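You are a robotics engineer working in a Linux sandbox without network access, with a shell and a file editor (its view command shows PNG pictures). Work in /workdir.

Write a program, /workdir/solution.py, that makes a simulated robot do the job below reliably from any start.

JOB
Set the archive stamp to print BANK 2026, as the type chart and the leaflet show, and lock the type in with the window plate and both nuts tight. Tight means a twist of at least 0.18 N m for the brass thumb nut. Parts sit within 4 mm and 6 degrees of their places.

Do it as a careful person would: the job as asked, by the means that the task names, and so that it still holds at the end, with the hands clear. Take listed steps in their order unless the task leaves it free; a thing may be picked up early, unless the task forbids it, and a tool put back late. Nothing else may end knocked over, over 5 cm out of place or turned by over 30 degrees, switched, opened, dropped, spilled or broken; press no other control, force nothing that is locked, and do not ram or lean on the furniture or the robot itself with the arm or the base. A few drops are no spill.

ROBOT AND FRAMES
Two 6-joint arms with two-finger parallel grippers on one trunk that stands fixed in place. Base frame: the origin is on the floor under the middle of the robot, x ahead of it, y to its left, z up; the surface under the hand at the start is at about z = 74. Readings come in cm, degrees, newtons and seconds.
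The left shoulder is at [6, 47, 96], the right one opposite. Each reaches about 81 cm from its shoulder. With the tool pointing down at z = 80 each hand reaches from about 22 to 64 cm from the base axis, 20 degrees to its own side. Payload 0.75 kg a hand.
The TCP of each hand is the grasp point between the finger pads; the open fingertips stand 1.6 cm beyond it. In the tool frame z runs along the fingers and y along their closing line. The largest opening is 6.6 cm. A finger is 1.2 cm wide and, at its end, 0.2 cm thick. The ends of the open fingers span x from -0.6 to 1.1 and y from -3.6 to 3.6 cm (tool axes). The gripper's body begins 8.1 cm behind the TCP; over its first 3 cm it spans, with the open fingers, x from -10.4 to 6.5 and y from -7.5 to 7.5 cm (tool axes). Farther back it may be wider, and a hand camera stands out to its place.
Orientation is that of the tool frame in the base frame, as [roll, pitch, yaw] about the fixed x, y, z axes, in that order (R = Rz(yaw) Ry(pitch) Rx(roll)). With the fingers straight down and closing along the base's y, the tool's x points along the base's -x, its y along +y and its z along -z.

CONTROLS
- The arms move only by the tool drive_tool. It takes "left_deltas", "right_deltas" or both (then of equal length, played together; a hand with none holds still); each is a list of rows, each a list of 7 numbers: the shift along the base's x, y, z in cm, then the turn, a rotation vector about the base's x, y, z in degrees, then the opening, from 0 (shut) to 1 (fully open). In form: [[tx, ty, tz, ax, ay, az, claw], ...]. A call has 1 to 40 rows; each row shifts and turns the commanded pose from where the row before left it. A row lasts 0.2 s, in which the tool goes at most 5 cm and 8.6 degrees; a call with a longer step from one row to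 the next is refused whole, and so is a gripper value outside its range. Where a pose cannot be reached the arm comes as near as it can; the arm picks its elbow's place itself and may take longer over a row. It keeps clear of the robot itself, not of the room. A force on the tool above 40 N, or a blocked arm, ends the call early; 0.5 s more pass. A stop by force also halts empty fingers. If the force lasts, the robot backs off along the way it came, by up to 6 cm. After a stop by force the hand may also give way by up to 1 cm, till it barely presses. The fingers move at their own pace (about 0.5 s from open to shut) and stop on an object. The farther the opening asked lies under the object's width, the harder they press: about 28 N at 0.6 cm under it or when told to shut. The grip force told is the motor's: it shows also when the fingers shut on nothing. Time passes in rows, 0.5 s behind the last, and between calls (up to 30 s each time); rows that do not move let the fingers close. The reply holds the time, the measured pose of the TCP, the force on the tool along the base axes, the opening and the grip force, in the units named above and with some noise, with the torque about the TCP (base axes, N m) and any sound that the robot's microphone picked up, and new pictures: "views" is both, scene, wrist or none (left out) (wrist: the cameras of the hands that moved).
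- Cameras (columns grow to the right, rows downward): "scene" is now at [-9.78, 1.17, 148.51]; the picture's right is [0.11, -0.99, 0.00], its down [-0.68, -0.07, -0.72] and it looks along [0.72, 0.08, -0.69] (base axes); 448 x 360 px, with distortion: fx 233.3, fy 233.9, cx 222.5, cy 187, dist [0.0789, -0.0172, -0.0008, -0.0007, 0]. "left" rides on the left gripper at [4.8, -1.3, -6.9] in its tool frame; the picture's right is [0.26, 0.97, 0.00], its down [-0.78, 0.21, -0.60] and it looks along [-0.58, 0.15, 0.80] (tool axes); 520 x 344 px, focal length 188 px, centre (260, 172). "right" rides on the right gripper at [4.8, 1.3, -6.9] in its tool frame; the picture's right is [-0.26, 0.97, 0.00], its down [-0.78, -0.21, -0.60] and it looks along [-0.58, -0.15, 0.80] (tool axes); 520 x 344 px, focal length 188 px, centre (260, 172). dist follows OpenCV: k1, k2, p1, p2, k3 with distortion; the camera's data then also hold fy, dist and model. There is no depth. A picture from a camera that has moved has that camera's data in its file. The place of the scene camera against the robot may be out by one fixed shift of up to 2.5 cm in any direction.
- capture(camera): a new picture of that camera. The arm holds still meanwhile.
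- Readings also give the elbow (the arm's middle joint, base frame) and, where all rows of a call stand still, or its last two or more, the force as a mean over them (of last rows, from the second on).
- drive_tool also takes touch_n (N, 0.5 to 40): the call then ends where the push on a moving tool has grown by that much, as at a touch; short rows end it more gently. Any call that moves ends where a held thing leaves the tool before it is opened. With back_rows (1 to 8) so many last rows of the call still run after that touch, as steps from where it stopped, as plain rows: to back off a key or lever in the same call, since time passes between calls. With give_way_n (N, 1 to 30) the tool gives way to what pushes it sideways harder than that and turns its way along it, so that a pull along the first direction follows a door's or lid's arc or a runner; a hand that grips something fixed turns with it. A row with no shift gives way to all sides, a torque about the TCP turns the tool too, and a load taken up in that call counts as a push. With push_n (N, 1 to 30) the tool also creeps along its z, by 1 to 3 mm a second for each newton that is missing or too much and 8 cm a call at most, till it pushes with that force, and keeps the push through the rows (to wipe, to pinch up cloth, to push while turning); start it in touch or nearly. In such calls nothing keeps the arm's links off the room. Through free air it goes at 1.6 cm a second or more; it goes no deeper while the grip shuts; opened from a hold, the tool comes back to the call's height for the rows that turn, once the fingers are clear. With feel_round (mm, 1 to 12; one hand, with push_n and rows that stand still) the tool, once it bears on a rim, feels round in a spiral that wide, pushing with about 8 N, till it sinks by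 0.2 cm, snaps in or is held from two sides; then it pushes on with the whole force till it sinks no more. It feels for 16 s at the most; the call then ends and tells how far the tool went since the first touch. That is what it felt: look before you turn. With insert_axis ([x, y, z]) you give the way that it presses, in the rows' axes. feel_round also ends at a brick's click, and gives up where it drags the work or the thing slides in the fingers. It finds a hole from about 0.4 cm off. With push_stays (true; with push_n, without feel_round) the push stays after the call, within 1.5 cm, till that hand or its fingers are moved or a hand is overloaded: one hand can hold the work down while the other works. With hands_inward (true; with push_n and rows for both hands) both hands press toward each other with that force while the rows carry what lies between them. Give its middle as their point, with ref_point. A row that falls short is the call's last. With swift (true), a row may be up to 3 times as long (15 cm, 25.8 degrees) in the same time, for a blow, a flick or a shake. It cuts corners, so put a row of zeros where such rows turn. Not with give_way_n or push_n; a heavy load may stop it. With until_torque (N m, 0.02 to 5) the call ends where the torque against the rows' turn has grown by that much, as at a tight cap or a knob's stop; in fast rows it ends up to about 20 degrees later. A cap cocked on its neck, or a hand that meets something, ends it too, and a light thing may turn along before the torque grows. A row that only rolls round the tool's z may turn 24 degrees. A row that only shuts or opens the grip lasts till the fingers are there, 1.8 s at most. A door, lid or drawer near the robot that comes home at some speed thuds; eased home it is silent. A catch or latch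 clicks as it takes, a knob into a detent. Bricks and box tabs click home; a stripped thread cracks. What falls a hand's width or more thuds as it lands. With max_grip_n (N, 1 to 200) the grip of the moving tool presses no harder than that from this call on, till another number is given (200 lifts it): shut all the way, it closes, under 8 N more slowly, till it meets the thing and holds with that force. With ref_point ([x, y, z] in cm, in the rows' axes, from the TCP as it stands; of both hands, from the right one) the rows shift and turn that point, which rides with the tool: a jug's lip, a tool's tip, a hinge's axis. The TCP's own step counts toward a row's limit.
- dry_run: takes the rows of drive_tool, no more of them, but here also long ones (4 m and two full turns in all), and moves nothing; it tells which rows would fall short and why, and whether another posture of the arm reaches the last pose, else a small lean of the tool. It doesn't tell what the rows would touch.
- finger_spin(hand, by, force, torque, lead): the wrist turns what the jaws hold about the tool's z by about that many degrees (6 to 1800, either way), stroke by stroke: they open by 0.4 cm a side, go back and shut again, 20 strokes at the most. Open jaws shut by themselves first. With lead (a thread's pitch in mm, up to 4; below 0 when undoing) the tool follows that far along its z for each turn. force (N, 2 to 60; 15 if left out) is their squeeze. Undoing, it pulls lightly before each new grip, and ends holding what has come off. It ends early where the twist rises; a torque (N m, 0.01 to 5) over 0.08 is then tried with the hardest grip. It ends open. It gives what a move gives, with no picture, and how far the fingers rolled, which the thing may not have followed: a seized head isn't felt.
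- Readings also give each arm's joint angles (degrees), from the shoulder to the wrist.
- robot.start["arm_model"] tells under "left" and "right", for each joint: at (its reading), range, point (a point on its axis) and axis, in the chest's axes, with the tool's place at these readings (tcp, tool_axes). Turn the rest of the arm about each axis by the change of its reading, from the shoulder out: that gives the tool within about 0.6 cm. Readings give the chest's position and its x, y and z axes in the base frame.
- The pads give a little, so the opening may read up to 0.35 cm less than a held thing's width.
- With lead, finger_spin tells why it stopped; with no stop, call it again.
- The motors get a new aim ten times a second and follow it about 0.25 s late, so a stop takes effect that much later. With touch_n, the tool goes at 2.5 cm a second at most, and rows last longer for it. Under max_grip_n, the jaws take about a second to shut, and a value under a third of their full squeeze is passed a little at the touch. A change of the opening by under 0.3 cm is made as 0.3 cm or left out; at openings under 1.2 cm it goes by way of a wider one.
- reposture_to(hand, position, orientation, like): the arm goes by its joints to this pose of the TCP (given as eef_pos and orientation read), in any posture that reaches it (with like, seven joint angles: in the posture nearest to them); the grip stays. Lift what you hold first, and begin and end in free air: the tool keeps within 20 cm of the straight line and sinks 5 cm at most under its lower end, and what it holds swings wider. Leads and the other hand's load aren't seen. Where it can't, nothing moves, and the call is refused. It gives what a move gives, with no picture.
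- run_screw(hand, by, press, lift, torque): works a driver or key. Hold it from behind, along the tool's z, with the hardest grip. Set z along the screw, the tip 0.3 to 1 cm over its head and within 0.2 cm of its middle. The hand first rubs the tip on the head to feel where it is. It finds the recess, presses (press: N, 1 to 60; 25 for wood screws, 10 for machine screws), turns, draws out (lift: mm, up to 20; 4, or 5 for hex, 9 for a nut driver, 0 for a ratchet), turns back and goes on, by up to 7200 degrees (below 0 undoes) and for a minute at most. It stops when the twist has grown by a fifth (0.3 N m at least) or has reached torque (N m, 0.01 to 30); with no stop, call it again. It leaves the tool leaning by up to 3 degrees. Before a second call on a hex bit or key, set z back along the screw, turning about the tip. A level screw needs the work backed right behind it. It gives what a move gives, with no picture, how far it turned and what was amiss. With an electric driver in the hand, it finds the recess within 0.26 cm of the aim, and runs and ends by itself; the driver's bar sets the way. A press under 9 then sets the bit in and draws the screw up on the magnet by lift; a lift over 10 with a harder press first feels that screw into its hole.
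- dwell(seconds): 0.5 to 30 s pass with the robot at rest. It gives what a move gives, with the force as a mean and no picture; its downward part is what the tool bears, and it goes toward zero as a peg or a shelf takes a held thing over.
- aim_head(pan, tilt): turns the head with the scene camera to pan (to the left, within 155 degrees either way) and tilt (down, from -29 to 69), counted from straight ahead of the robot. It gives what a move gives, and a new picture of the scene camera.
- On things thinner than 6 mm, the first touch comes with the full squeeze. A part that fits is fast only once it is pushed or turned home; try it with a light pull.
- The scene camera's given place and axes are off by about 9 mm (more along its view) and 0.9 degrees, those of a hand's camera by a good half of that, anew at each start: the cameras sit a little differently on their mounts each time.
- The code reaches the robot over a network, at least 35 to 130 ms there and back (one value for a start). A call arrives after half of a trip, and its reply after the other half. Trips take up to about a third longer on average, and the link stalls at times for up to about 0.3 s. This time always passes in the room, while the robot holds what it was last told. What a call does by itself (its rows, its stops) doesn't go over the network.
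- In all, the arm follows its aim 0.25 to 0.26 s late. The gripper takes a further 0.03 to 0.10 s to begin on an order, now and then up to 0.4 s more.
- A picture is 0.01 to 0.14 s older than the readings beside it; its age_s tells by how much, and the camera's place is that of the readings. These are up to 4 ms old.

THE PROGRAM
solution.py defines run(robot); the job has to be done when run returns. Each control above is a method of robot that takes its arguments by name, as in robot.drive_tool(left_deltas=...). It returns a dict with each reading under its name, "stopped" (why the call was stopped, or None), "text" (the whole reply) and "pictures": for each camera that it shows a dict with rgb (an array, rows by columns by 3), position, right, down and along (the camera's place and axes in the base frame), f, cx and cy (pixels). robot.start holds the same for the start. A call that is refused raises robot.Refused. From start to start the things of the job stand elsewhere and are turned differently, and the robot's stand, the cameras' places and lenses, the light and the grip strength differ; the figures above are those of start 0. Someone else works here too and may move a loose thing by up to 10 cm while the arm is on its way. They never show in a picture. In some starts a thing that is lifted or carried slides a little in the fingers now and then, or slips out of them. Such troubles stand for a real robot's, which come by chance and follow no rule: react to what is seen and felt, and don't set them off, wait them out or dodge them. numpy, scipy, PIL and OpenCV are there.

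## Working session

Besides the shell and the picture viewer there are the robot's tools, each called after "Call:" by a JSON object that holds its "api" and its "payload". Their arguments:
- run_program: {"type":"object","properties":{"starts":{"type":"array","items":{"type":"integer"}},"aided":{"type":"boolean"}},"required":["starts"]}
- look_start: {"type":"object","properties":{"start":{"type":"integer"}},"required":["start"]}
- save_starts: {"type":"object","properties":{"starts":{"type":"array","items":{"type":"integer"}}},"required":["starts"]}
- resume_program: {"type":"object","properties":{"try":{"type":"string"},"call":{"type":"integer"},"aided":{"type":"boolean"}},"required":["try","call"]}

Start 0 reads:
time: 0.0
left_eef_pos: [38.51, 32.92, 100.65]
left_orientation: [179.8, -0.4, 179.9]
left_ft_force: [0.3, 0.5, -0.5]
left_torque: [-0.03, -0.03, 0.01]
left_width: 6.59
left_grasp_force: 0.1
left_joint angles: [23.4, 0.2, 0.0, 100.1, 0.0, 80.1, 23.3]
left_elbow: [11.62, 44.6, 125.99]
right_eef_pos: [35.07, -4.39, 96.02]
right_orientation: [-179.3, -0.5, -179.9]
right_ft_force: [0.3, -0.5, 0.2]
right_torque: [-0.04, 0.04, -0.01]
right_width: 6.59
right_grasp_force: 0.1
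right_joint angles: [55.7, 34.5, 0.0, 58.0, 0.0, 88.3, 55.5]
right_elbow: [18.41, -28.89, 117.31]
chest position: [-0.01, 0.0, 96.0]
chest axes: [[1.0, 0.0, 0.0], [0.0, 1.0, 0.0], [0.0, 0.0, 1.0]]
head pan, tilt: [6.1, 43.5]
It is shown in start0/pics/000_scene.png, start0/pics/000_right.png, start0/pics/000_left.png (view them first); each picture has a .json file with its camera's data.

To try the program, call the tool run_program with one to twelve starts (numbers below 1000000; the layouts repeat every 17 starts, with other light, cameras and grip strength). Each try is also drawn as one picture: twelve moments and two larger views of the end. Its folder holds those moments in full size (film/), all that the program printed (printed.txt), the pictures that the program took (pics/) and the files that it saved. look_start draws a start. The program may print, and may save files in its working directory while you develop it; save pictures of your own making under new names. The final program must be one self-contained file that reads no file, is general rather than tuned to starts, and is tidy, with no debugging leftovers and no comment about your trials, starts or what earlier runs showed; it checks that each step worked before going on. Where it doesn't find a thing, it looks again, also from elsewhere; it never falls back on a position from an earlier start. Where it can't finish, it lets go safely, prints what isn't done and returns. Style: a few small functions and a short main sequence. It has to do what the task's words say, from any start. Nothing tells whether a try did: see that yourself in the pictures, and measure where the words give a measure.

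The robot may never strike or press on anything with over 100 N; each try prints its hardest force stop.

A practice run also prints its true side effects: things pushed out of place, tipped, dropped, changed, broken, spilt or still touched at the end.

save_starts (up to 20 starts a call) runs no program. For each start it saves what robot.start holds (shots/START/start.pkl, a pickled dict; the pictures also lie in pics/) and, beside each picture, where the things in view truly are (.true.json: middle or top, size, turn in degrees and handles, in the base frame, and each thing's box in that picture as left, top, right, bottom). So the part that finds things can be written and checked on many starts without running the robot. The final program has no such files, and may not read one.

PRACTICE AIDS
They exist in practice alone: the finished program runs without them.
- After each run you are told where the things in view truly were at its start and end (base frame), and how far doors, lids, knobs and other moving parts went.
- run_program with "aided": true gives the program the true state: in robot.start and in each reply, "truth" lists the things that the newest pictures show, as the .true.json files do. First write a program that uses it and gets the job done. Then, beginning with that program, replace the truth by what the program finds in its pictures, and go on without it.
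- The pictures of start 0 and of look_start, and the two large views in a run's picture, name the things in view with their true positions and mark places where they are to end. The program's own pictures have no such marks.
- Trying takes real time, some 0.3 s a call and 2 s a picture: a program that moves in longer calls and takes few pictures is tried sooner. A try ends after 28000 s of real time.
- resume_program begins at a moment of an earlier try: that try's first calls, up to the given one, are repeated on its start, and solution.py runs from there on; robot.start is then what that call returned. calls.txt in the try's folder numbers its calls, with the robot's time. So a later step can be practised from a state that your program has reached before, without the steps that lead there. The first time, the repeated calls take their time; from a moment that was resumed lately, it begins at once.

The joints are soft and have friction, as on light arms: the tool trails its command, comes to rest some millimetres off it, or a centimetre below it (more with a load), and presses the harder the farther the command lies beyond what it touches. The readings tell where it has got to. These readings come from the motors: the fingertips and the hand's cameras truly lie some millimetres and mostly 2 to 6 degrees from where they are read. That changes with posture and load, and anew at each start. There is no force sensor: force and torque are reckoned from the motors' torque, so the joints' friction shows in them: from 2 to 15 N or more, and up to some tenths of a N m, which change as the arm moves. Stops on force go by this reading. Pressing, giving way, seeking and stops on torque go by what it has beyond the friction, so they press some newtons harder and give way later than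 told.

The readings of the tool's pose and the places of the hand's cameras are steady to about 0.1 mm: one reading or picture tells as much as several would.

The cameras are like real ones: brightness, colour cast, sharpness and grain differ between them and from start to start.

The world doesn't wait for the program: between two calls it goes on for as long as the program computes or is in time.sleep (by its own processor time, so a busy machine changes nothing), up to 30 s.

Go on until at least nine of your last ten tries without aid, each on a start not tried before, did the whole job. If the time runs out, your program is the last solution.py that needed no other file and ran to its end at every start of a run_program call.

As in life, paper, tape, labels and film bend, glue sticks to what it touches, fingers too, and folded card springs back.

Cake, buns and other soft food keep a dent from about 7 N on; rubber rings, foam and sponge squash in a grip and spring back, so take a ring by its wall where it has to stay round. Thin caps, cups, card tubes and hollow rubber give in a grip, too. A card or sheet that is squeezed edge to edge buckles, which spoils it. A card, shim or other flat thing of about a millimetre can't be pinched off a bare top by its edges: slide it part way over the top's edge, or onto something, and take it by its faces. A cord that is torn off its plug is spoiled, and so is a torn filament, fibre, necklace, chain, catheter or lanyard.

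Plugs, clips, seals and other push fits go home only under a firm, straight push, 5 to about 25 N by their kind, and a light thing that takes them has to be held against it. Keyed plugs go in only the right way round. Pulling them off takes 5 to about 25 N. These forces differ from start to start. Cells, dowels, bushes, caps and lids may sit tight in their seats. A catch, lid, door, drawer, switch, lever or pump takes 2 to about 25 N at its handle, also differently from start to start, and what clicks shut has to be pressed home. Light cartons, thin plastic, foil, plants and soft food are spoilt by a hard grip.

```bash
cd /workdir; ls -laR . | head -50; cat start0/pics/*.json; nproc; free -g; python3 -c "import cv2, numpy, scipy; print(cv2.__version__, numpy.__version__, scipy.__version__)"
```

```text
.:
total 16
drwxr-xr-x  4 agent agent 4096 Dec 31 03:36 .
drwxr-xr-x 22 root  root  4096 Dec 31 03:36 ..
drwxr-xr-x  2 agent agent 4096 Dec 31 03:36 pics
drwxr-xr-x  3 agent agent 4096 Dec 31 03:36 start0

./pics:
total 8
drwxr-xr-x 2 agent agent 4096 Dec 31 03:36 .
drwxr-xr-x 4 agent agent 4096 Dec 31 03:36 ..

./start0:
total 12
drwxr-xr-x 3 agent agent 4096 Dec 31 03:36 .
drwxr-xr-x 4 agent agent 4096 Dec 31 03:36 ..
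drwxr-xr-x 2 agent agent 4096 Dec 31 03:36 pics

./start0/pics:
total 756
drwxr-xr-x 2 agent agent   4096 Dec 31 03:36 .
drwxr-xr-x 3 agent agent   4096 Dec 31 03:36 ..
-rw-r--r-- 1 agent agent    196 Jan  1  1970 000_left.json
-rw-r--r-- 1 agent agent 266044 Jan  1  1970 000_left.png
-rw-r--r-- 1 agent agent    197 Jan  1  1970 000_right.json
-rw-r--r-- 1 agent agent 239423 Jan  1  1970 000_right.png
-rw-r--r-- 1 agent agent    275 Jan  1  1970 000_scene.json
-rw-r--r-- 1 agent agent 245748 Jan  1  1970 000_scene.png
{"position": [33.67, 31.65, 107.56], "right": [-0.2552, 0.9668, 0.0045], "down": [0.7799, 0.2031, 0.5921], "along": [0.5716, 0.1546, -0.8059], "f": 188.1, "cx": 260.0, "cy": 172.0, "age_s": 0.034}{"position": [30.4, -3.04, 102.93], "right": [0.2542, 0.9671, -0.0143], "down": [0.7811, -0.1966, 0.5926], "along": [0.5703, -0.1618, -0.8054], "f": 188.1, "cx": 260.0, "cy": 172.0, "age_s": 0.022}{"position": [-9.78, 1.17, 148.51], "right": [0.1065, -0.9943, 0.0], "down": [-0.6849, -0.0733, -0.7249], "along": [0.7208, 0.0772, -0.6888], "f": 233.3, "cx": 222.5, "cy": 187.0, "fy": 233.9, "dist": [0.0789, -0.0172, -0.0008, -0.0007, 0], "model": "radial", "age_s": 0.051}2
               total        used        free      shared  buff/cache   available
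Mem:               3           0           3           0           0           3
Swap:              0           0           0
4.12.0 2.3.5 1.16.1
```

View /workdir/start0/pics/000_scene.png

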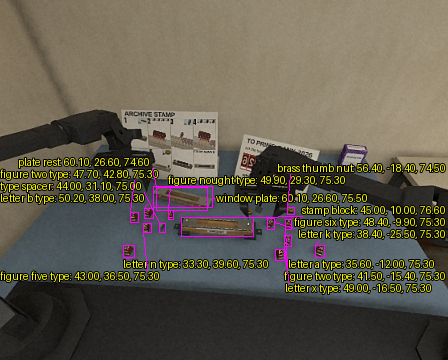

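View /workdir/start0/pics/000_right.png

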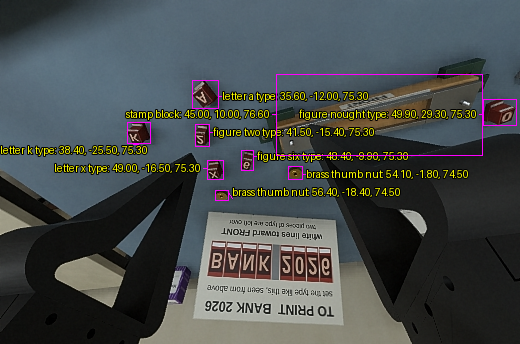

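View /workdir/start0/pics/000_left.png

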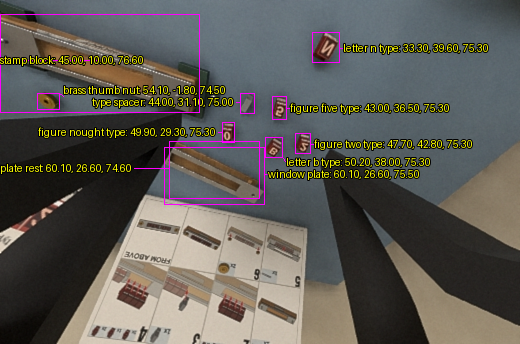

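Call:
{"api": "save_starts", "payload": {"starts": [0,1,2,3,4,5,6,7,8,9,10,11,12,13,14,15,16]}}

```text
shots/0: start.pkl, pics/000_scene.true.json, pics/000_right.true.json, pics/000_left.true.json
shots/1: start.pkl, pics/000_scene.true.json, pics/000_right.true.json, pics/000_left.true.json
shots/2: start.pkl, pics/000_scene.true.json, pics/000_right.true.json, pics/000_left.true.json
shots/3: start.pkl, pics/000_scene.true.json, pics/000_right.true.json, pics/000_left.true.json
shots/4: start.pkl, pics/000_scene.true.json, pics/000_right.true.json, pics/000_left.true.json
shots/5: start.pkl, pics/000_scene.true.json, pics/000_right.true.json, pics/000_left.true.json
shots/6: start.pkl, pics/000_scene.true.json, pics/000_right.true.json, pics/000_left.true.json
shots/7: start.pkl, pics/000_scene.true.json, pics/000_right.true.json, pics/000_left.true.json
shots/8: start.pkl, pics/000_scene.true.json, pics/000_right.true.json, pics/000_left.true.json
shots/9: start.pkl, pics/000_scene.true.json, pics/000_right.true.json, pics/000_left.true.json
shots/10: start.pkl, pics/000_scene.true.json, pics/000_right.true.json, pics/000_left.true.json
shots/11: start.pkl, pics/000_scene.true.json, pics/000_right.true.json, pics/000_left.true.json
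shots/12: start.pkl, pics/000_scene.true.json, pics/000_right.true.json, pics/000_left.true.json
shots/13: start.pkl, pics/000_scene.true.json, pics/000_right.true.json, pics/000_left.true.json
shots/14: start.pkl, pics/000_scene.true.json, pics/000_right.true.json, pics/000_left.true.json
shots/15: start.pkl, pics/000_scene.true.json, pics/000_right.true.json, pics/000_left.true.json
shots/16: start.pkl, pics/000_scene.true.json, pics/000_right.true.json, pics/000_left.true.json
```

Call:
{"api": "look_start", "payload": {"start": 1}}

```text
time: 0.0
left_eef_pos: [34.92, 33.71, 100.3]
left_orientation: [179.8, -0.5, 179.9]
left_ft_force: [1.4, 0.5, -0.5]
left_torque: [0.03, -0.05, 0.02]
left_width: 6.59
left_grasp_force: 0.1
left_joint angles: [24.6, -6.2, 0.0, 108.2, 0.0, 78.6, 24.5]
left_elbow: [8.41, 45.88, 126.49]
right_eef_pos: [28.74, -3.72, 104.02]
right_orientation: [-179.5, -0.5, -179.8]
right_ft_force: [0.0, 0.0, -0.1]
right_torque: [-0.04, -0.02, 0.0]
right_width: 6.59
right_grasp_force: 0.0
right_joint angles: [62.2, 28.3, 0.0, 53.3, 0.2, 99.1, 62.0]
right_elbow: [15.1, -29.8, 119.6]
chest position: [-0.02, -0.0, 96.01]
chest axes: [[1.0, 0.0, 0.0], [0.0, 1.0, 0.0], [0.0, 0.0, 1.0]]
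head pan, tilt: [2.2, 42.8]
pictures: runs/002_start1/pics/000_scene.png, runs/002_start1/pics/000_right.png, runs/002_start1/pics/000_left.png
```

```bash
cd /workdir; ls shots/0 shots/0/pics; cat shots/0/pics/000_scene.true.json; echo; python3 -c "
import pickle
d=pickle.load(open('shots/0/start.pkl','rb'))
for k,v in d.items():
    if k=='pictures':
        for c,p in v.items(): print(c,{a:(b if a!='rgb' else b.shape) for a,b in p.items()})
    else: print(k,v)
"; pip list 2>/dev/null
```

```text
shots/0:
pics
start.pkl

shots/0/pics:
000_left.json
000_left.png
000_left.true.json
000_right.json
000_right.png
000_right.true.json
000_scene.json
000_scene.png
000_scene.true.json
{"time_s": 0.0, "things": [{"name": "letter b type", "centre": [50.2, 38.0, 75.3], "size": [1.8, 3.0, 2.6], "yaw": -105.0, "tilt": 0, "foot_top_z": [74.0, 76.6], "box": [144, 208, 153, 218]}, {"name": "letter a type", "centre": [35.6, -12.0, 75.3], "size": [1.9, 3.0, 2.6], "yaw": -72.0, "tilt": 0, "foot_top_z": [74.0, 76.6], "box": [275, 249, 284, 260]}, {"name": "letter n type", "centre": [33.3, 39.6, 75.3], "size": [1.9, 3.0, 2.6], "yaw": -97.0, "tilt": 0, "foot_top_z": [74.0, 76.6], "box": [123, 245, 134, 257]}, {"name": "letter k type", "centre": [38.4, -25.5, 75.3], "size": [1.8, 3.0, 2.6], "yaw": -108.0, "tilt": 0, "foot_top_z": [74.0, 76.6], "box": [315, 245, 324, 257]}, {"name": "type spacer", "centre": [44.0, 31.1, 75.0], "size": [1.0, 3.0, 2.0], "yaw": -105.0, "tilt": 0, "foot_top_z": [74.0, 76.0], "box": [159, 223, 165, 232]}, {"name": "figure two type", "centre": [41.5, -15.4, 75.3], "size": [1.6, 3.0, 2.6], "yaw": -112.0, "tilt": 0, "foot_top_z": [74.0, 76.6], "box": [284, 235, 291, 246]}, {"name": "figure nought type", "centre": [49.9, 29.3, 75.3], "size": [1.6, 3.0, 2.6], "yaw":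 -77.0, "tilt": 0, "foot_top_z": [74.0, 76.6], "box": [168, 210, 173, 219]}, {"name": "figure two type", "centre": [47.7, 42.8, 75.3], "size": [1.6, 3.0, 2.6], "yaw": -87.0, "tilt": 0, "foot_top_z": [74.0, 76.6], "box": [130, 212, 138, 222]}, {"name": "figure six type", "centre": [48.4, -9.9, 75.3], "size": [1.6, 3.0, 2.6], "yaw": -120.0, "tilt": 0, "foot_top_z": [74.0, 76.6], "box": [267, 218, 274, 229]}, {"name": "window plate", "centre": [60.1, 26.6, 75.5], "size": [25.6, 4.6, 0.4], "yaw": -104.0, "tilt": 0, "foot_top_z": [75.3, 75.7], "box": [153, 186, 212, 207]}, {"name": "brass thumb nut", "centre": [54.1, -1.8, 74.5], "size": [2.6, 2.6, 1.1], "yaw": 66.0, "tilt": 0, "foot_top_z": [74.0, 75.1]}, {"name": "brass thumb nut", "centre": [56.4, -18.4, 74.5], "size": [2.6, 2.6, 1.1], "yaw": 114.0, "tilt": 0, "foot_top_z": [74.0, 75.1], "box": [287, 207, 294, 214]}, {"name": "figure five type", "centre": [43.0, 36.5, 75.3], "size": [1.6, 3.0, 2.6], "yaw": -86.0, "tilt": 0, "foot_top_z": [74.0, 76.6], "box": [143, 223, 151, 232]}, {"name": "stamp block", "centre": [45.0, 10.0, 76.6], "size": [26.2, 5.0, 5.1], "yaw": -90.0, "tilt": 0, "foot_top_z": [74.0, 79.1], "box": [181, 217, 253, 236]}, {"name": "letter x type", "centre": [49.0, -16.5, 75.3], "size": [1.9, 3.0, 2.6], "yaw": -97.0, "tilt": 0, "foot_top_z": [74.0, 76.6], "box": [285, 219, 291, 229]}, {"name": "plate rest", "centre": [60.1, 26.6, 74.6], "size": [22.0, 6.0, 1.3], "yaw": -104.0, "tilt": 0, "foot_top_z": [74.0, 75.3], "box": [156, 187, 207, 210]}]}
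stopped None
text time: 0.0
left_eef_pos: [38.51, 32.92, 100.65]
left_orientation: [179.8, -0.4, 179.9]
left_ft_force: [0.3, 0.5, -0.5]
left_torque: [-0.03, -0.03, 0.01]
left_width: 6.59
left_grasp_force: 0.1
left_joint angles: [23.4, 0.2, 0.0, 100.1, 0.0, 80.1, 23.3]
left_elbow: [11.62, 44.6, 125.99]
right_eef_pos: [35.07, -4.39, 96.02]
right_orientation: [-179.3, -0.5, -179.9]
right_ft_force: [0.3, -0.5, 0.2]
right_torque: [-0.04, 0.04, -0.01]
right_width: 6.59
right_grasp_force: 0.1
right_joint angles: [55.7, 34.5, 0.0, 58.0, 0.0, 88.3, 55.5]
right_elbow: [18.41, -28.89, 117.31]
chest position: [-0.01, 0.0, 96.0]
chest axes: [[1.0, 0.0, 0.0], [0.0, 1.0, 0.0], [0.0, 0.0, 1.0]]
head pan, tilt: [6.1, 43.5]
time 0.0
left_eef_pos [38.51, 32.92, 100.65]
left_orientation [179.8, -0.4, 179.9]
left_ft_force [0.3, 0.5, -0.5]
left_torque [-0.03, -0.03, 0.01]
left_width 6.59
left_grasp_force 0.1
left_joint angles [23.4, 0.2, 0.0, 100.1, 0.0, 80.1, 23.3]
left_elbow [11.62, 44.6, 125.99]
right_eef_pos [35.07, -4.39, 96.02]
right_orientation [-179.3, -0.5, -179.9]
right_ft_force [0.3, -0.5, 0.2]
right_torque [-0.04, 0.04, -0.01]
right_width 6.59
right_grasp_force 0.1
right_joint angles [55.7, 34.5, 0.0, 58.0, 0.0, 88.3, 55.5]
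right_elbow [18.41, -28.89, 117.31]
chest position [-0.01, 0.0, 96.0]
chest axes [[1.0, 0.0, 0.0], [0.0, 1.0, 0.0], [0.0, 0.0, 1.0]]
head pan, tilt [6.1, 43.5]
scene {'position': array([ -9.78,   1.17, 148.51]), 'right': array([ 0.1065, -0.9943,  0.    ]), 'down': array([-0.6849, -0.0733, -0.7249]), 'along': array([ 0.7208,  0.0772, -0.6888]), 'f': 233.3, 'cx': 222.5, 'cy': 187.0, 'fy': 233.9, 'dist': array([ 0.0789, -0.0172, -0.0008, -0.0007,  0.    ]), 'model': 'radial', 'age_s': 0.051, 'rgb': (360, 448, 3)}
right {'position': array([ 30.4 ,  -3.04, 102.93]), 'right': array([ 0.2542,  0.9671, -0.0143]), 'down': array([ 0.7811, -0.1966,  0.5926]), 'along': array([ 0.5703, -0.1618, -0.8054]), 'f': 188.1, 'cx': 260.0, 'cy': 172.0, 'age_s': 0.022, 'rgb': (344, 520, 3)}
left {'position': array([ 33.67,  31.65, 107.56]), 'right': array([-0.2552,  0.9668,  0.0045]), 'down': array([0.7799, 0.2031, 0.5921]), 'along': array([ 0.5716,  0.1546, -0.8059]), 'f': 188.1, 'cx': 260.0, 'cy': 172.0, 'age_s': 0.034, 'rgb': (344, 520, 3)}
arm_model {'left': {'at': [23.43, 0.25, 0.0, 100.08, 0.0, 80.15, 23.33], 'range': [[-175.0, 175.0], [-104.0, 70.0], [0.0, 0.0], [2.0, 178.0], [-175.0, 175.0], [-105.0, 126.0], [-175.0, 175.0]], 'point': [[6.0, 47.0, -4.8], [6.0, 47.0, 0.0], [6.0, 47.0, 0.0], [11.58, 44.58, 29.97], [29.63, 36.76, 26.39], [38.66, 32.84, 24.6], [38.58, 32.88, 14.12]], 'axis': [[0.0, 0.0, -1.0], [0.3977, 0.9175, 0.0], [0.0, 0.0, 0.0], [0.3977, 0.9175, 0.0], [-0.9027, 0.3912, 0.1793], [0.3977, 0.9175, 0.0], [0.0076, -0.0033, 1.0]], 'slides': [False, False, False, False, False, False, False], 'tcp': [38.52, 32.91, 4.62], 'tool_axes': [[-1.0, 0.001, 0.0068], [0.001, 1.0, 0.0033], [-0.0068, 0.0033, -1.0]]}, 'right': {'at': [55.66, 34.53, 0.0, 58.02, 0.04, 88.33, 55.53], 'range':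 [[-175.0, 175.0], [-104.0, 70.0], [0.0, 0.0], [2.0, 178.0], [-175.0, 175.0], [-105.0, 126.0], [-175.0, 175.0]], 'point': [[6.0, -47.0, -4.81], [6.0, -47.0, 0.0], [6.0, -47.0, 0.0], [18.36, -28.91, 21.34], [29.63, -12.41, 20.45], [35.26, -4.16, 20.01], [35.17, -4.29, 9.53]], 'axis': [[0.0, 0.0, 1.0], [-0.8257, 0.5641, 0.0], [0.0, 0.0, 0.0], [-0.8257, 0.5641, 0.0], [0.5635, 0.8249, -0.0444], [-0.8257, 0.5641, 0.0007], [-0.0092, -0.0122, -0.9999]], 'slides': [False, False, False, False, False, False, False], 'tcp': [35.09, -4.4, 0.03], 'tool_axes': [[-1.0, -0.0014, 0.0084], [-0.0015, 0.9999, -0.0122], [-0.0084, -0.0122, -0.9999]]}}
```

View /workdir/runs/002_start1/pics/000_scene.png

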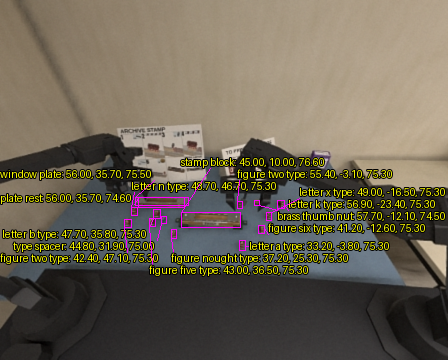

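```bash
cd /workdir; mkdir -p tmp; python3 -c "
import pickle,cv2,json,numpy as np
for s in range(17):
    t={}
    for c in ['scene','left','right']:
        for th in json.load(open(f'shots/{s}/pics/000_{c}.true.json'))['things']:
            t[(th['name'],tuple(th['centre']))]=th
    print('--- start',s)
    print('; '.join(f\"{k[0].replace(' type','').replace('letter ','').replace('figure ','')} {k[1][0]},{k[1][1]} y{v['yaw']:.0f}\" for k,v in sorted(t.items())))
d=pickle.load(open('shots/0/start.pkl','rb'))
for c,p in d['pictures'].items():
    cv2.imwrite(f'tmp/s0_{c}.png',cv2.resize(p['rgb'][...,::-1],None,fx=3,fy=3,interpolation=cv2.INTER_CUBIC))
"
```

```text
--- start 0
brass thumb nut 54.1,-1.8 y66; brass thumb nut 56.4,-18.4 y114; five 43.0,36.5 y-86; nought 49.9,29.3 y-77; six 48.4,-9.9 y-120; two 41.5,-15.4 y-112; two 47.7,42.8 y-87; a 35.6,-12.0 y-72; b 50.2,38.0 y-105; k 38.4,-25.5 y-108; n 33.3,39.6 y-97; x 49.0,-16.5 y-97; plate rest 60.1,26.6 y-104; stamp block 45.0,10.0 y-90; type spacer 44.0,31.1 y-105; window plate 60.1,26.6 y-104
--- start 1
brass thumb nut 57.7,-12.1 y94; brass thumb nut 60.6,1.9 y121; five 43.0,36.5 y-86; nought 37.2,25.3 y-75; six 41.2,-12.6 y-79; two 42.4,47.1 y-81; two 55.4,-3.1 y-77; a 33.2,-3.8 y-100; b 47.7,35.8 y-91; k 56.9,-23.4 y-55; n 48.7,46.7 y-67; x 49.0,-16.5 y-97; plate rest 56.0,35.7 y-89; stamp block 45.0,10.0 y-90; type spacer 44.8,31.9 y-102; window plate 56.0,35.7 y-89
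--- start 2
brass thumb nut 57.4,-7.9 y121; brass thumb nut 63.5,-6.5 y121; five 43.0,36.5 y-86; nought 36.8,20.6 y-120; six 38.4,-9.1 y-63; two 35.2,-17.1 y-87; two 50.9,41.2 y-96; a 35.1,-1.1 y-104; b 37.7,28.3 y-84; k 54.4,-25.7 y-101; n 35.6,38.7 y-67; x 49.0,-16.5 y-97; plate rest 57.8,29.5 y-86; stamp block 45.0,10.0 y-90; type spacer 31.3,29.4 y-105; window plate 57.8,29.5 y-86
--- start 3
brass thumb nut 55.6,-4.7 y80; brass thumb nut 62.4,-22.4 y55; five 43.0,36.5 y-86; nought 36.5,26.4 y-108; six 35.9,-0.7 y-98; two 42.2,-19.2 y-93; two 45.7,41.0 y-108; a 31.5,-10.4 y-131; b 48.1,34.7 y-90; k 61.0,-9.7 y-129; n 38.9,45.2 y-106; x 49.0,-16.5 y-97; plate rest 59.9,25.0 y-84; stamp block 45.0,10.0 y-90; type spacer 52.4,25.4 y-114; window plate 59.9,25.0 y-84
--- start 4
brass thumb nut 58.3,-17.9 y117; brass thumb nut 61.6,-5.4 y65; five 43.0,36.5 y-86; nought 53.3,21.3 y-91; six 54.1,-10.1 y-101; two 51.6,36.3 y-60; two 56.4,-4.0 y-111; a 35.0,-12.7 y-122; b 37.3,27.4 y-61; k 40.1,-12.1 y-94; n 30.8,43.5 y-87; x 49.0,-16.5 y-97; plate rest 60.1,33.8 y-91; stamp block 45.0,10.0 y-90; type spacer 30.4,20.6 y-122; window plate 60.1,33.8 y-91
--- start 5
brass thumb nut 60.1,-12.5 y68; brass thumb nut 66.2,-18.7 y91; five 43.0,36.5 y-86; nought 53.1,33.5 y-96; six 52.0,-1.9 y-93; two 36.1,-4.5 y-131; two 46.8,40.2 y-92; a 54.4,-11.7 y-106; b 48.4,34.9 y-80; k 38.1,-23.1 y-65; n 32.9,35.6 y-52; x 49.0,-16.5 y-97; plate rest 60.3,38.4 y-90; stamp block 45.0,10.0 y-90; type spacer 32.1,20.4 y-67; window plate 60.3,38.4 y-90
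--- start 6
brass thumb nut 56.0,-13.9 y67; brass thumb nut 62.5,-4.0 y71; five 43.0,36.5 y-86; nought 36.6,31.8 y-115; six 49.8,-12.0 y-108; two 38.2,45.7 y-73; two 41.2,-11.5 y-97; a 56.3,0.6 y-92; b 51.1,26.6 y-66; k 49.5,-21.6 y-88; n 35.1,36.4 y-78; x 49.0,-16.5 y-97; plate rest 58.9,36.3 y-85; stamp block 45.0,10.0 y-90; type spacer 36.3,25.7 y-113; window plate 58.9,36.3 y-85
--- start 7
brass thumb nut 56.7,-23.9 y71; brass thumb nut 57.6,-1.7 y114; five 43.0,36.5 y-86; nought 53.3,23.2 y-76; six 50.0,-10.0 y-100; two 34.1,-16.9 y-113; two 52.2,34.4 y-66; a 42.2,-10.6 y-83; b 39.1,40.7 y-72; k 49.2,-26.7 y-117; n 32.8,29.9 y-63; x 49.0,-16.5 y-97; plate rest 60.7,27.0 y-96; stamp block 45.0,10.0 y-90; type spacer 38.5,30.4 y-59; window plate 60.7,27.0 y-96
--- start 8
brass thumb nut 55.8,-12.6 y75; brass thumb nut 57.6,-22.0 y108; five 43.0,36.5 y-86; nought 60.4,17.9 y-51; six 54.8,-4.1 y-120; two 37.8,38.3 y-70; two 39.8,-14.5 y-105; leaflet 76.0,38.5 y-85; a 31.8,-1.7 y-103; b 36.9,32.6 y-113; k 41.0,-9.6 y-104; n 30.4,41.2 y-86; plate rest 57.2,34.7 y-82; stamp block 45.0,10.0 y-90; type spacer 34.0,23.2 y-49; window plate 57.2,34.7 y-82
--- start 9
brass thumb nut 59.3,-4.4 y85; brass thumb nut 67.4,-10.4 y56; five 43.0,36.5 y-86; nought 53.9,29.9 y-72; six 47.3,-9.2 y-67; two 36.7,-4.5 y-75; two 48.9,30.9 y-91; a 30.3,2.8 y-122; b 49.0,36.4 y-85; k 42.7,-22.8 y-105; n 33.9,45.1 y-48; x 49.0,-16.5 y-97; plate rest 60.6,26.2 y-88; stamp block 45.0,10.0 y-90; type spacer 33.9,18.3 y-119; window plate 60.6,26.2 y-88
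--- start 10
brass thumb nut 53.0,0.0 y109; brass thumb nut 58.2,-22.4 y98; five 43.0,36.5 y-86; nought 38.2,27.2 y-92; six 42.3,-11.3 y-74; two 43.0,-20.1 y-107; two 59.3,41.1 y-73; a 30.3,-8.2 y-102; b 48.8,36.4 y-120; k 38.1,-17.7 y-94; n 35.3,44.3 y-64; x 49.0,-16.5 y-97; plate rest 56.0,25.1 y-94; stamp block 45.0,10.0 y-90; type spacer 32.7,18.3 y-79; window plate 56.0,25.1 y-94
--- start 11
brass thumb nut 53.5,-3.9 y110; brass thumb nut 67.7,-12.5 y126; five 43.0,36.5 y-86; nought 48.6,32.5 y-95; six 41.9,-9.0 y-102; two 34.7,-15.5 y-102; two 39.9,46.5 y-118; a 29.6,0.2 y-66; b 48.1,36.4 y-86; k 58.2,-21.8 y-125; n 34.2,33.6 y-56; x 49.0,-16.5 y-97; plate rest 56.7,33.7 y-96; stamp block 45.0,10.0 y-90; type spacer 40.0,29.8 y-89; window plate 56.7,33.7 y-96
--- start 12
brass thumb nut 54.2,-18.8 y69; brass thumb nut 61.7,-6.1 y118; five 43.0,36.5 y-86; nought 51.0,32.8 y-77; six 55.7,-10.0 y-101; two 36.4,45.8 y-70; two 43.7,-19.8 y-88; a 38.6,-10.0 y-121; b 38.1,27.5 y-95; k 60.0,-18.2 y-68; n 46.3,47.0 y-112; x 49.0,-16.5 y-97; plate rest 61.0,25.3 y-73; stamp block 45.0,10.0 y-90; type spacer 33.1,31.7 y-107; window plate 61.0,25.3 y-73
--- start 13
brass thumb nut 55.8,-20.8 y67; brass thumb nut 56.0,-10.5 y88; five 43.0,36.5 y-86; nought 36.9,19.7 y-124; six 51.6,-5.3 y-121; two 39.4,-17.0 y-83; two 40.2,45.7 y-67; a 29.4,-5.6 y-90; b 49.1,37.5 y-95; k 37.4,-8.9 y-117; n 35.8,31.5 y-112; x 49.0,-16.5 y-97; plate rest 57.6,39.4 y-101; stamp block 45.0,10.0 y-90; type spacer 33.3,26.7 y-97; window plate 57.6,39.4 y-101
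--- start 14
brass thumb nut 58.1,-4.7 y58; brass thumb nut 58.8,-18.5 y67; five 43.0,36.5 y-86; nought 37.2,21.6 y-110; six 53.4,-10.7 y-112; two 43.6,-20.7 y-134; two 48.5,40.9 y-76; a 36.5,-4.0 y-97; b 50.6,36.4 y-99; k 58.5,-13.8 y-89; n 35.4,45.1 y-115; x 49.0,-16.5 y-97; plate rest 59.4,35.7 y-97; stamp block 45.0,10.0 y-90; type spacer 46.2,30.7 y-59; window plate 59.4,35.7 y-97
--- start 15
brass thumb nut 53.5,0.4 y121; brass thumb nut 57.9,-18.8 y84; five 43.0,36.5 y-86; nought 52.4,28.5 y-65; six 53.6,-4.8 y-61; two 42.9,40.6 y-91; two 50.0,-19.9 y-89; a 41.4,-9.6 y-89; b 52.8,36.7 y-98; k 44.2,-26.0 y-61; n 36.5,31.2 y-120; x 49.0,-16.5 y-97; plate rest 61.8,27.8 y-100; stamp block 45.0,10.0 y-90; type spacer 35.9,26.6 y-103; window plate 61.8,27.8 y-100
--- start 16
brass thumb nut 60.2,-9.2 y65; brass thumb nut 60.9,-16.5 y113; five 43.0,36.5 y-86; nought 49.3,33.7 y-61; six 43.8,-14.3 y-120; two 34.0,-10.3 y-114; two 48.6,45.1 y-83; a 37.5,-2.5 y-85; b 44.1,41.6 y-95; k 49.9,-21.8 y-102; n 33.3,42.7 y-121; x 49.0,-16.5 y-97; plate rest 57.7,32.9 y-85; stamp block 45.0,10.0 y-90; type spacer 38.1,31.8 y-86; window plate 57.7,32.9 y-85
```

View /workdir/tmp/s0_scene.png

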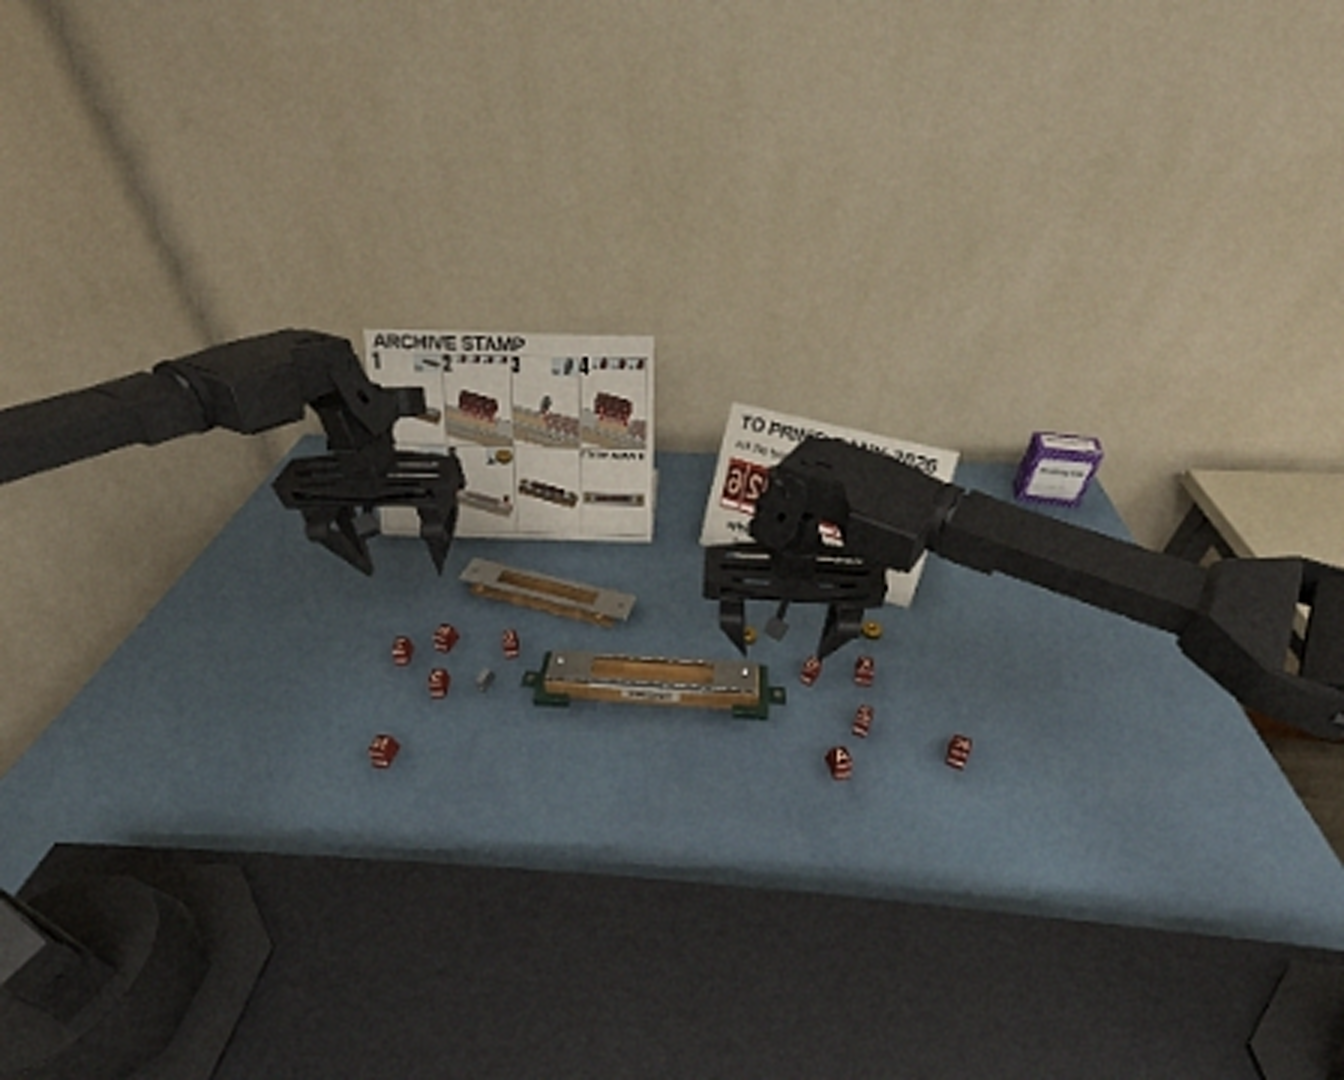

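View /workdir/tmp/s0_right.png

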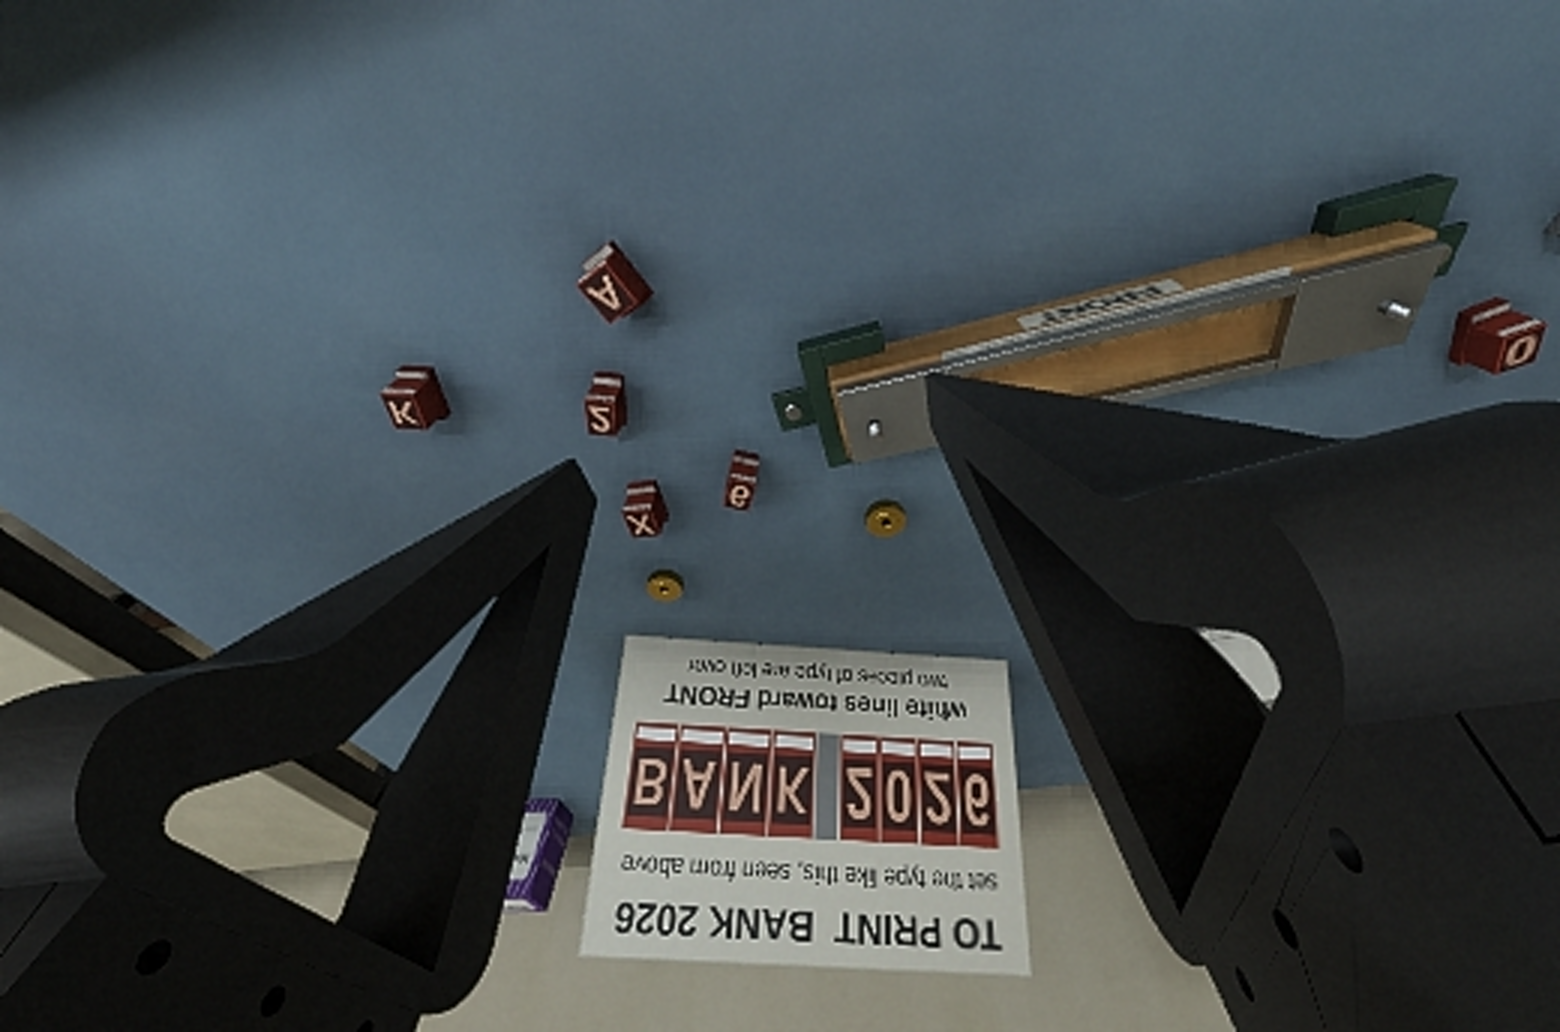

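View /workdir/tmp/s0_left.png

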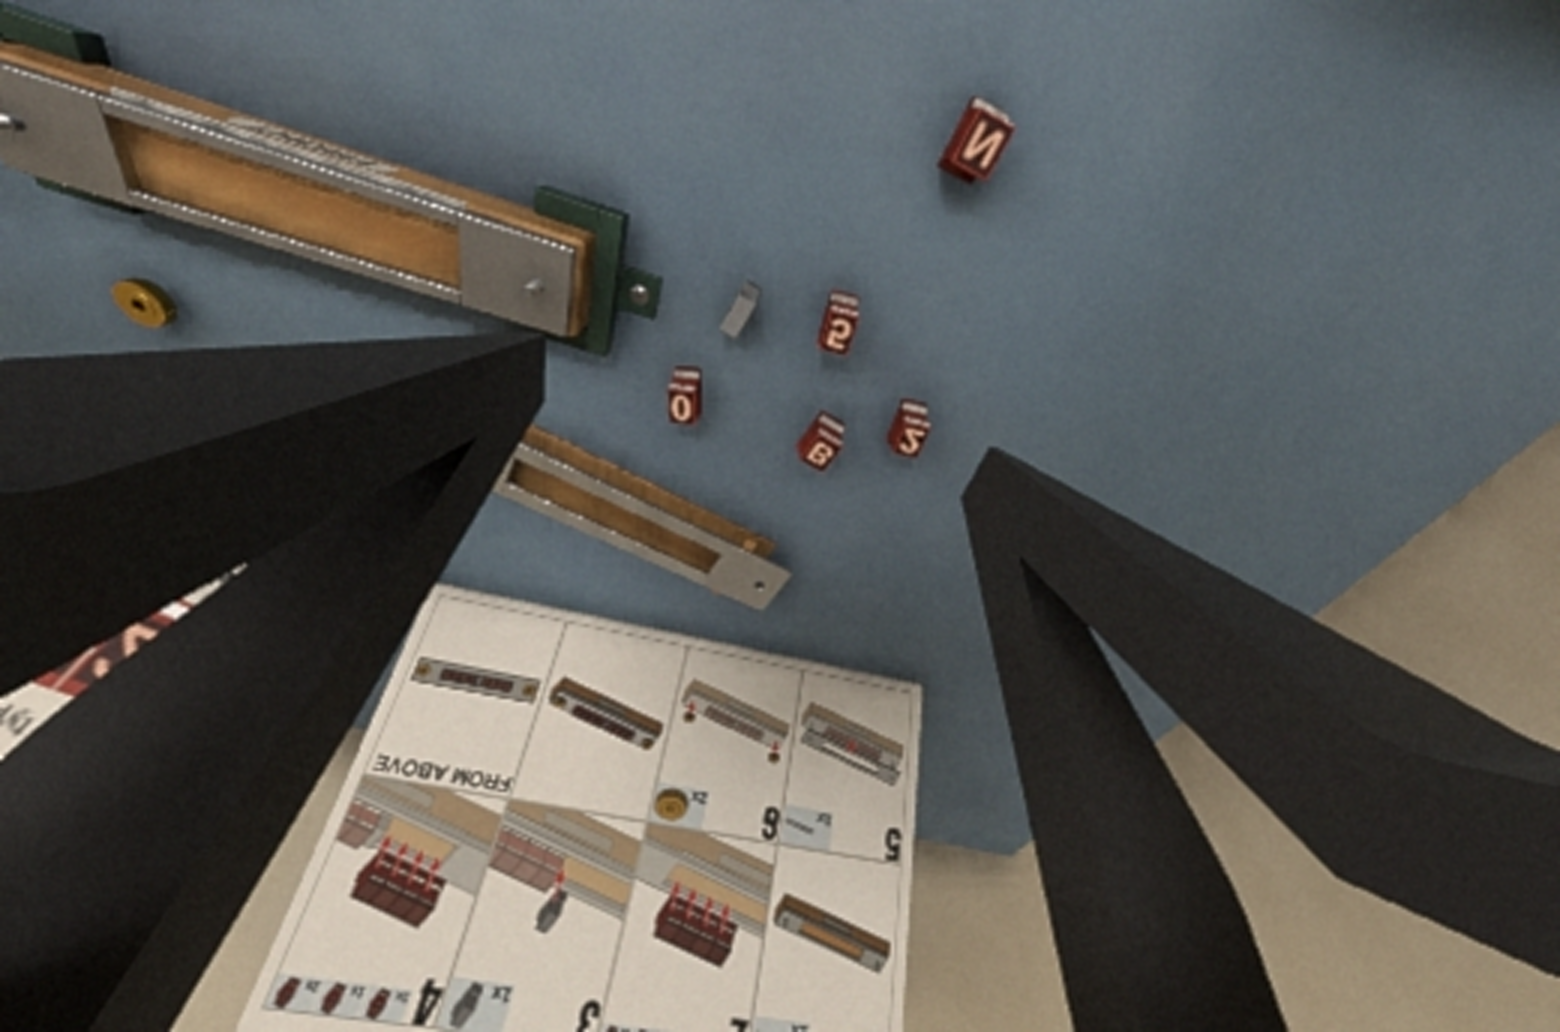

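```bash
cd /workdir; cat > solution.py <<'EOF'
import numpy as np, pickle
from scipy.spatial.transform import Rotation as Rot

def pose(r,h):
    return np.array(r[h+'_eef_pos']), Rot.from_euler('xyz', r[h+'_orientation'], degrees=True).as_matrix()
DOWN=np.diag([-1.,1,-1])
def rz(a): return Rot.from_euler('z',a,degrees=True).as_matrix()
def ry(a): return Rot.from_euler('y',a,degrees=True).as_matrix()
def rx(a): return Rot.from_euler('x',a,degrees=True).as_matrix()
def run(robot):
    last=[robot.start]
    log=[]
    def go(h,p,R,claw=1,views='wrist'):
        p0,R0=pose(last[0],h)
        d=np.array(p)-p0; w=Rot.from_matrix(R@R0.T).as_rotvec(degrees=True)
        n=int(max(1,np.ceil(np.linalg.norm(d)/3),np.ceil(np.linalg.norm(w)/6)))
        rows=[list(d/n)+list(w/n)+[claw]]*n+[[0]*6+[claw]]*2
        r=robot.drive_tool(**{h+'_deltas':rows},views=views)
        last[0]=r
        print(h,p,'->',r[h+'_eef_pos'],r[h+'_orientation'],r[h+'_ft_force'],r['stopped'],r['time'])
        log.append(r)
        return r
    r=go('left',[58,36,95],ry(-25)@DOWN)
    print(r['text']); print(r.keys())
    go('left',[62,34,90],rz(15)@ry(-30)@DOWN)
    go('left',[62,42,90],rz(15)@ry(-30)@DOWN)
    go('left',[58,27,84],rz(0)@ry(0)@DOWN)
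    go('left',[43,36.5,81],rz(0)@ry(0)@DOWN)
    go('left',[43,31,80],rz(90)@ry(0)@DOWN)
    go('left',[45,18,83],rz(90)@ry(0)@DOWN)
    go('left',[45,18,83],rz(0)@ry(0)@DOWN)
    go('left',[45,18,83],rz(-90)@ry(0)@DOWN)
    go('left',[40,40,95],rz(0)@ry(0)@DOWN)
    go('right',[45,3,83],DOWN)
    go('right',[45,3,83],rz(90)@DOWN)
    go('right',[36,-12,80],rz(90)@DOWN)
    go('right',[36,-12,80],rz(90)@DOWN,0)
    go('right',[54,-2,82],rz(0)@DOWN,1)
    go('right',[56,-18.4,78],rz(0)@DOWN,1)
    pickle.dump(log,open('log.pkl','wb'))
EOF
```

```text
(no output)
```

Call:
{"api": "run_program", "payload": {"starts": [0], "aided": true}}

```text
start 0: the program ran to its end; ended at 42 s after 16 calls; force stops 0; side effects: none; picture: runs/003_start0/film.png
truly, at the start (base frame, cm): letter b type middle [50.2, 38.0, 75.3], turned -105.0 degrees; letter a type middle [35.6, -12.0, 75.3], turned -72.0 degrees; letter n type middle [33.3, 39.6, 75.3], turned -97.0 degrees; letter k type middle [38.4, -25.5, 75.3], turned -108.0 degrees; type spacer middle [44.0, 31.1, 75.0], turned -105.0 degrees; figure two type middle [41.5, -15.4, 75.3], turned -112.0 degrees; figure nought type middle [49.9, 29.3, 75.3], turned -77.0 degrees; figure two type middle [47.7, 42.8, 75.3], turned -87.0 degrees; figure six type middle [48.4, -9.9, 75.3], turned -120.0 degrees; window plate middle [60.1, 26.6, 75.5], turned -104.0 degrees; brass thumb nut middle [54.1, -1.8, 74.5], turned 66.0 degrees; brass thumb nut middle [56.4, -18.4, 74.5], turned 114.0 degrees; figure five type middle [43.0, 36.5, 75.3], turned -86.0 degrees; stamp block middle [45.0, 10.0, 76.6], turned -90.0 degrees; letter x type middle [49.0, -16.5, 75.3], turned -97.0 degrees; plate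 rest middle [60.1, 26.6, 74.6], turned -104.0 degrees
truly, at the end (base frame, cm): letter b type middle [50.2, 38.0, 75.3], turned -105.0 degrees; letter a type middle [35.6, -12.0, 75.3], turned -72.0 degrees; letter n type middle [33.3, 39.6, 75.3], turned -97.0 degrees; letter k type middle [38.4, -25.5, 75.3], turned -108.0 degrees; type spacer middle [44.0, 31.1, 75.0], turned -105.0 degrees; figure two type middle [41.5, -15.4, 75.3], turned -112.0 degrees; figure nought type middle [49.9, 29.3, 75.3], turned -77.0 degrees; figure two type middle [47.7, 42.8, 75.3], turned -87.0 degrees; figure six type middle [48.4, -9.9, 75.3], turned -120.0 degrees; window plate middle [60.1, 26.6, 75.5], turned -104.0 degrees; brass thumb nut middle [54.1, -1.8, 74.5], turned 66.0 degrees; brass thumb nut middle [56.4, -18.4, 74.5], turned 114.0 degrees; letter x type middle [49.0, -16.5, 75.3], turned -97.0 degrees; figure five type middle [43.0, 36.5, 75.3], turned -86.0 degrees; type chart middle [74.2, -12.0, 83.5], turned -111.0 degrees; stamp block middle [45.0, 9.9, 76.6], turned -90.0 degrees
orce: 0.2
left_joint angles: [14.2, 20.2, 0.0, 87.5, -7.6, 48.7, 18.0]
left_elbow: [21.4, 43.1, 122.08]
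right_eef_pos: [35.07, -4.39, 96.03]
right_orientation: [-179.3, -0.5, -179.9]
right_ft_force: [-0.9, -1.2, -0.9]
right_mean force: [-1.35, -1.49, -0.6]
right_torque: [0.11, -0.04, -0.02]
right_width: 6.59
right_grasp_force: 0.1
right_joint angles: [55.7, 34.5, 0.0, 58.0, 0.0, 88.3, 55.5]
right_elbow: [18.41, -28.89, 117.31]
left joints allow a turn about the tool's z of: [190.0, -150.0]
chest position: [-0.01, 0.0, 96.0]
chest axes: [[1.0, 0.0, 0.0], [0.0, 1.0, 0.0], [0.0, 0.0, 1.0]]
head pan, tilt: [6.1, 43.5]
dict_keys(['stopped', 'text', 'time', 'left_eef_pos', 'left_orientation', 'left_ft_force', 'left_mean force', 'left_torque', 'left_width', 'left_grasp_force', 'left_joint angles', 'left_elbow', 'right_eef_pos', 'right_orientation', 'right_ft_force', 'right_mean force', 'right_torque', 'right_width', 'right_grasp_force', 'right_joint angles', 'right_elbow', "left joints allow a turn about the tool's z of", 'chest position', 'chest axes', 'head pan, tilt', 'truth', 'pictures'])
left [62, 34, 90] -> [62.18, 34.13, 89.92] [179.8, 30.1, -165.0] [-17.1, 6.4, -0.4] None 4.0
left [62, 42, 90] -> [62.17, 41.65, 88.02] [179.1, 28.6, -165.4] [18.2, -4.4, -3.4] None 5.6
left [58, 27, 84] -> [57.98, 27.39, 85.9] [-179.3, 1.9, -179.4] [-21.9, 8.6, -1.0] None 7.8
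left [43, 36.5, 81] -> [42.79, 36.27, 80.42] [179.8, -1.3, 179.8] [13.8, -3.7, -4.9] None 10.2
left [43, 31, 80] -> [43.03, 31.35, 81.05] [179.9, 2.2, -90.2] [-10.9, 4.7, 1.1] None 14.3
left [45, 18, 83] -> [45.13, 18.05, 82.73] [-179.9, 0.3, -89.8] [-13.2, 10.0, 1.5] None 16.3
left [45, 18, 83] -> [44.69, 17.93, 82.81] [179.9, -1.5, -179.8] [-9.5, 7.2, 0.0] None 20.6
left [45, 18, 83] -> [45.11, 17.82, 83.2] [-178.5, 0.4, 90.1] [-12.9, 9.9, 0.4] None 24.8
left [40, 40, 95] -> [40.27, 39.7, 94.52] [179.0, -1.0, 179.3] [12.5, -2.6, -0.8] None 28.8
right [45, 3, 83] -> [41.86, 0.68, 87.43] [179.6, 0.4, -179.8] [-3.9, -5.1, 2.2] None 30.4
right [45, 3, 83] -> [41.87, 0.66, 86.79] [179.7, -0.1, -174.0] [-2.5, -2.5, 1.5] None 31.3
right [36, -12, 80] -> [35.73, -12.32, 78.93] [177.7, -1.0, -90.0] [8.6, 12.5, -4.7] None 35.4
right [36, -12, 80] -> [36.17, -12.04, 80.11] [179.7, 0.0, -90.0] [10.1, 10.8, -4.8] None 36.5
right [54, -2, 82] -> [48.71, -4.31, 82.9] [-178.2, 1.4, -153.1] [-10.4, -9.1, 2.0] None 39.5
right [56, -18.4, 78] -> [55.15, -18.49, 75.9] [-178.8, -2.0, -179.6] [20.1, 13.4, -2.6] None 41.7
```

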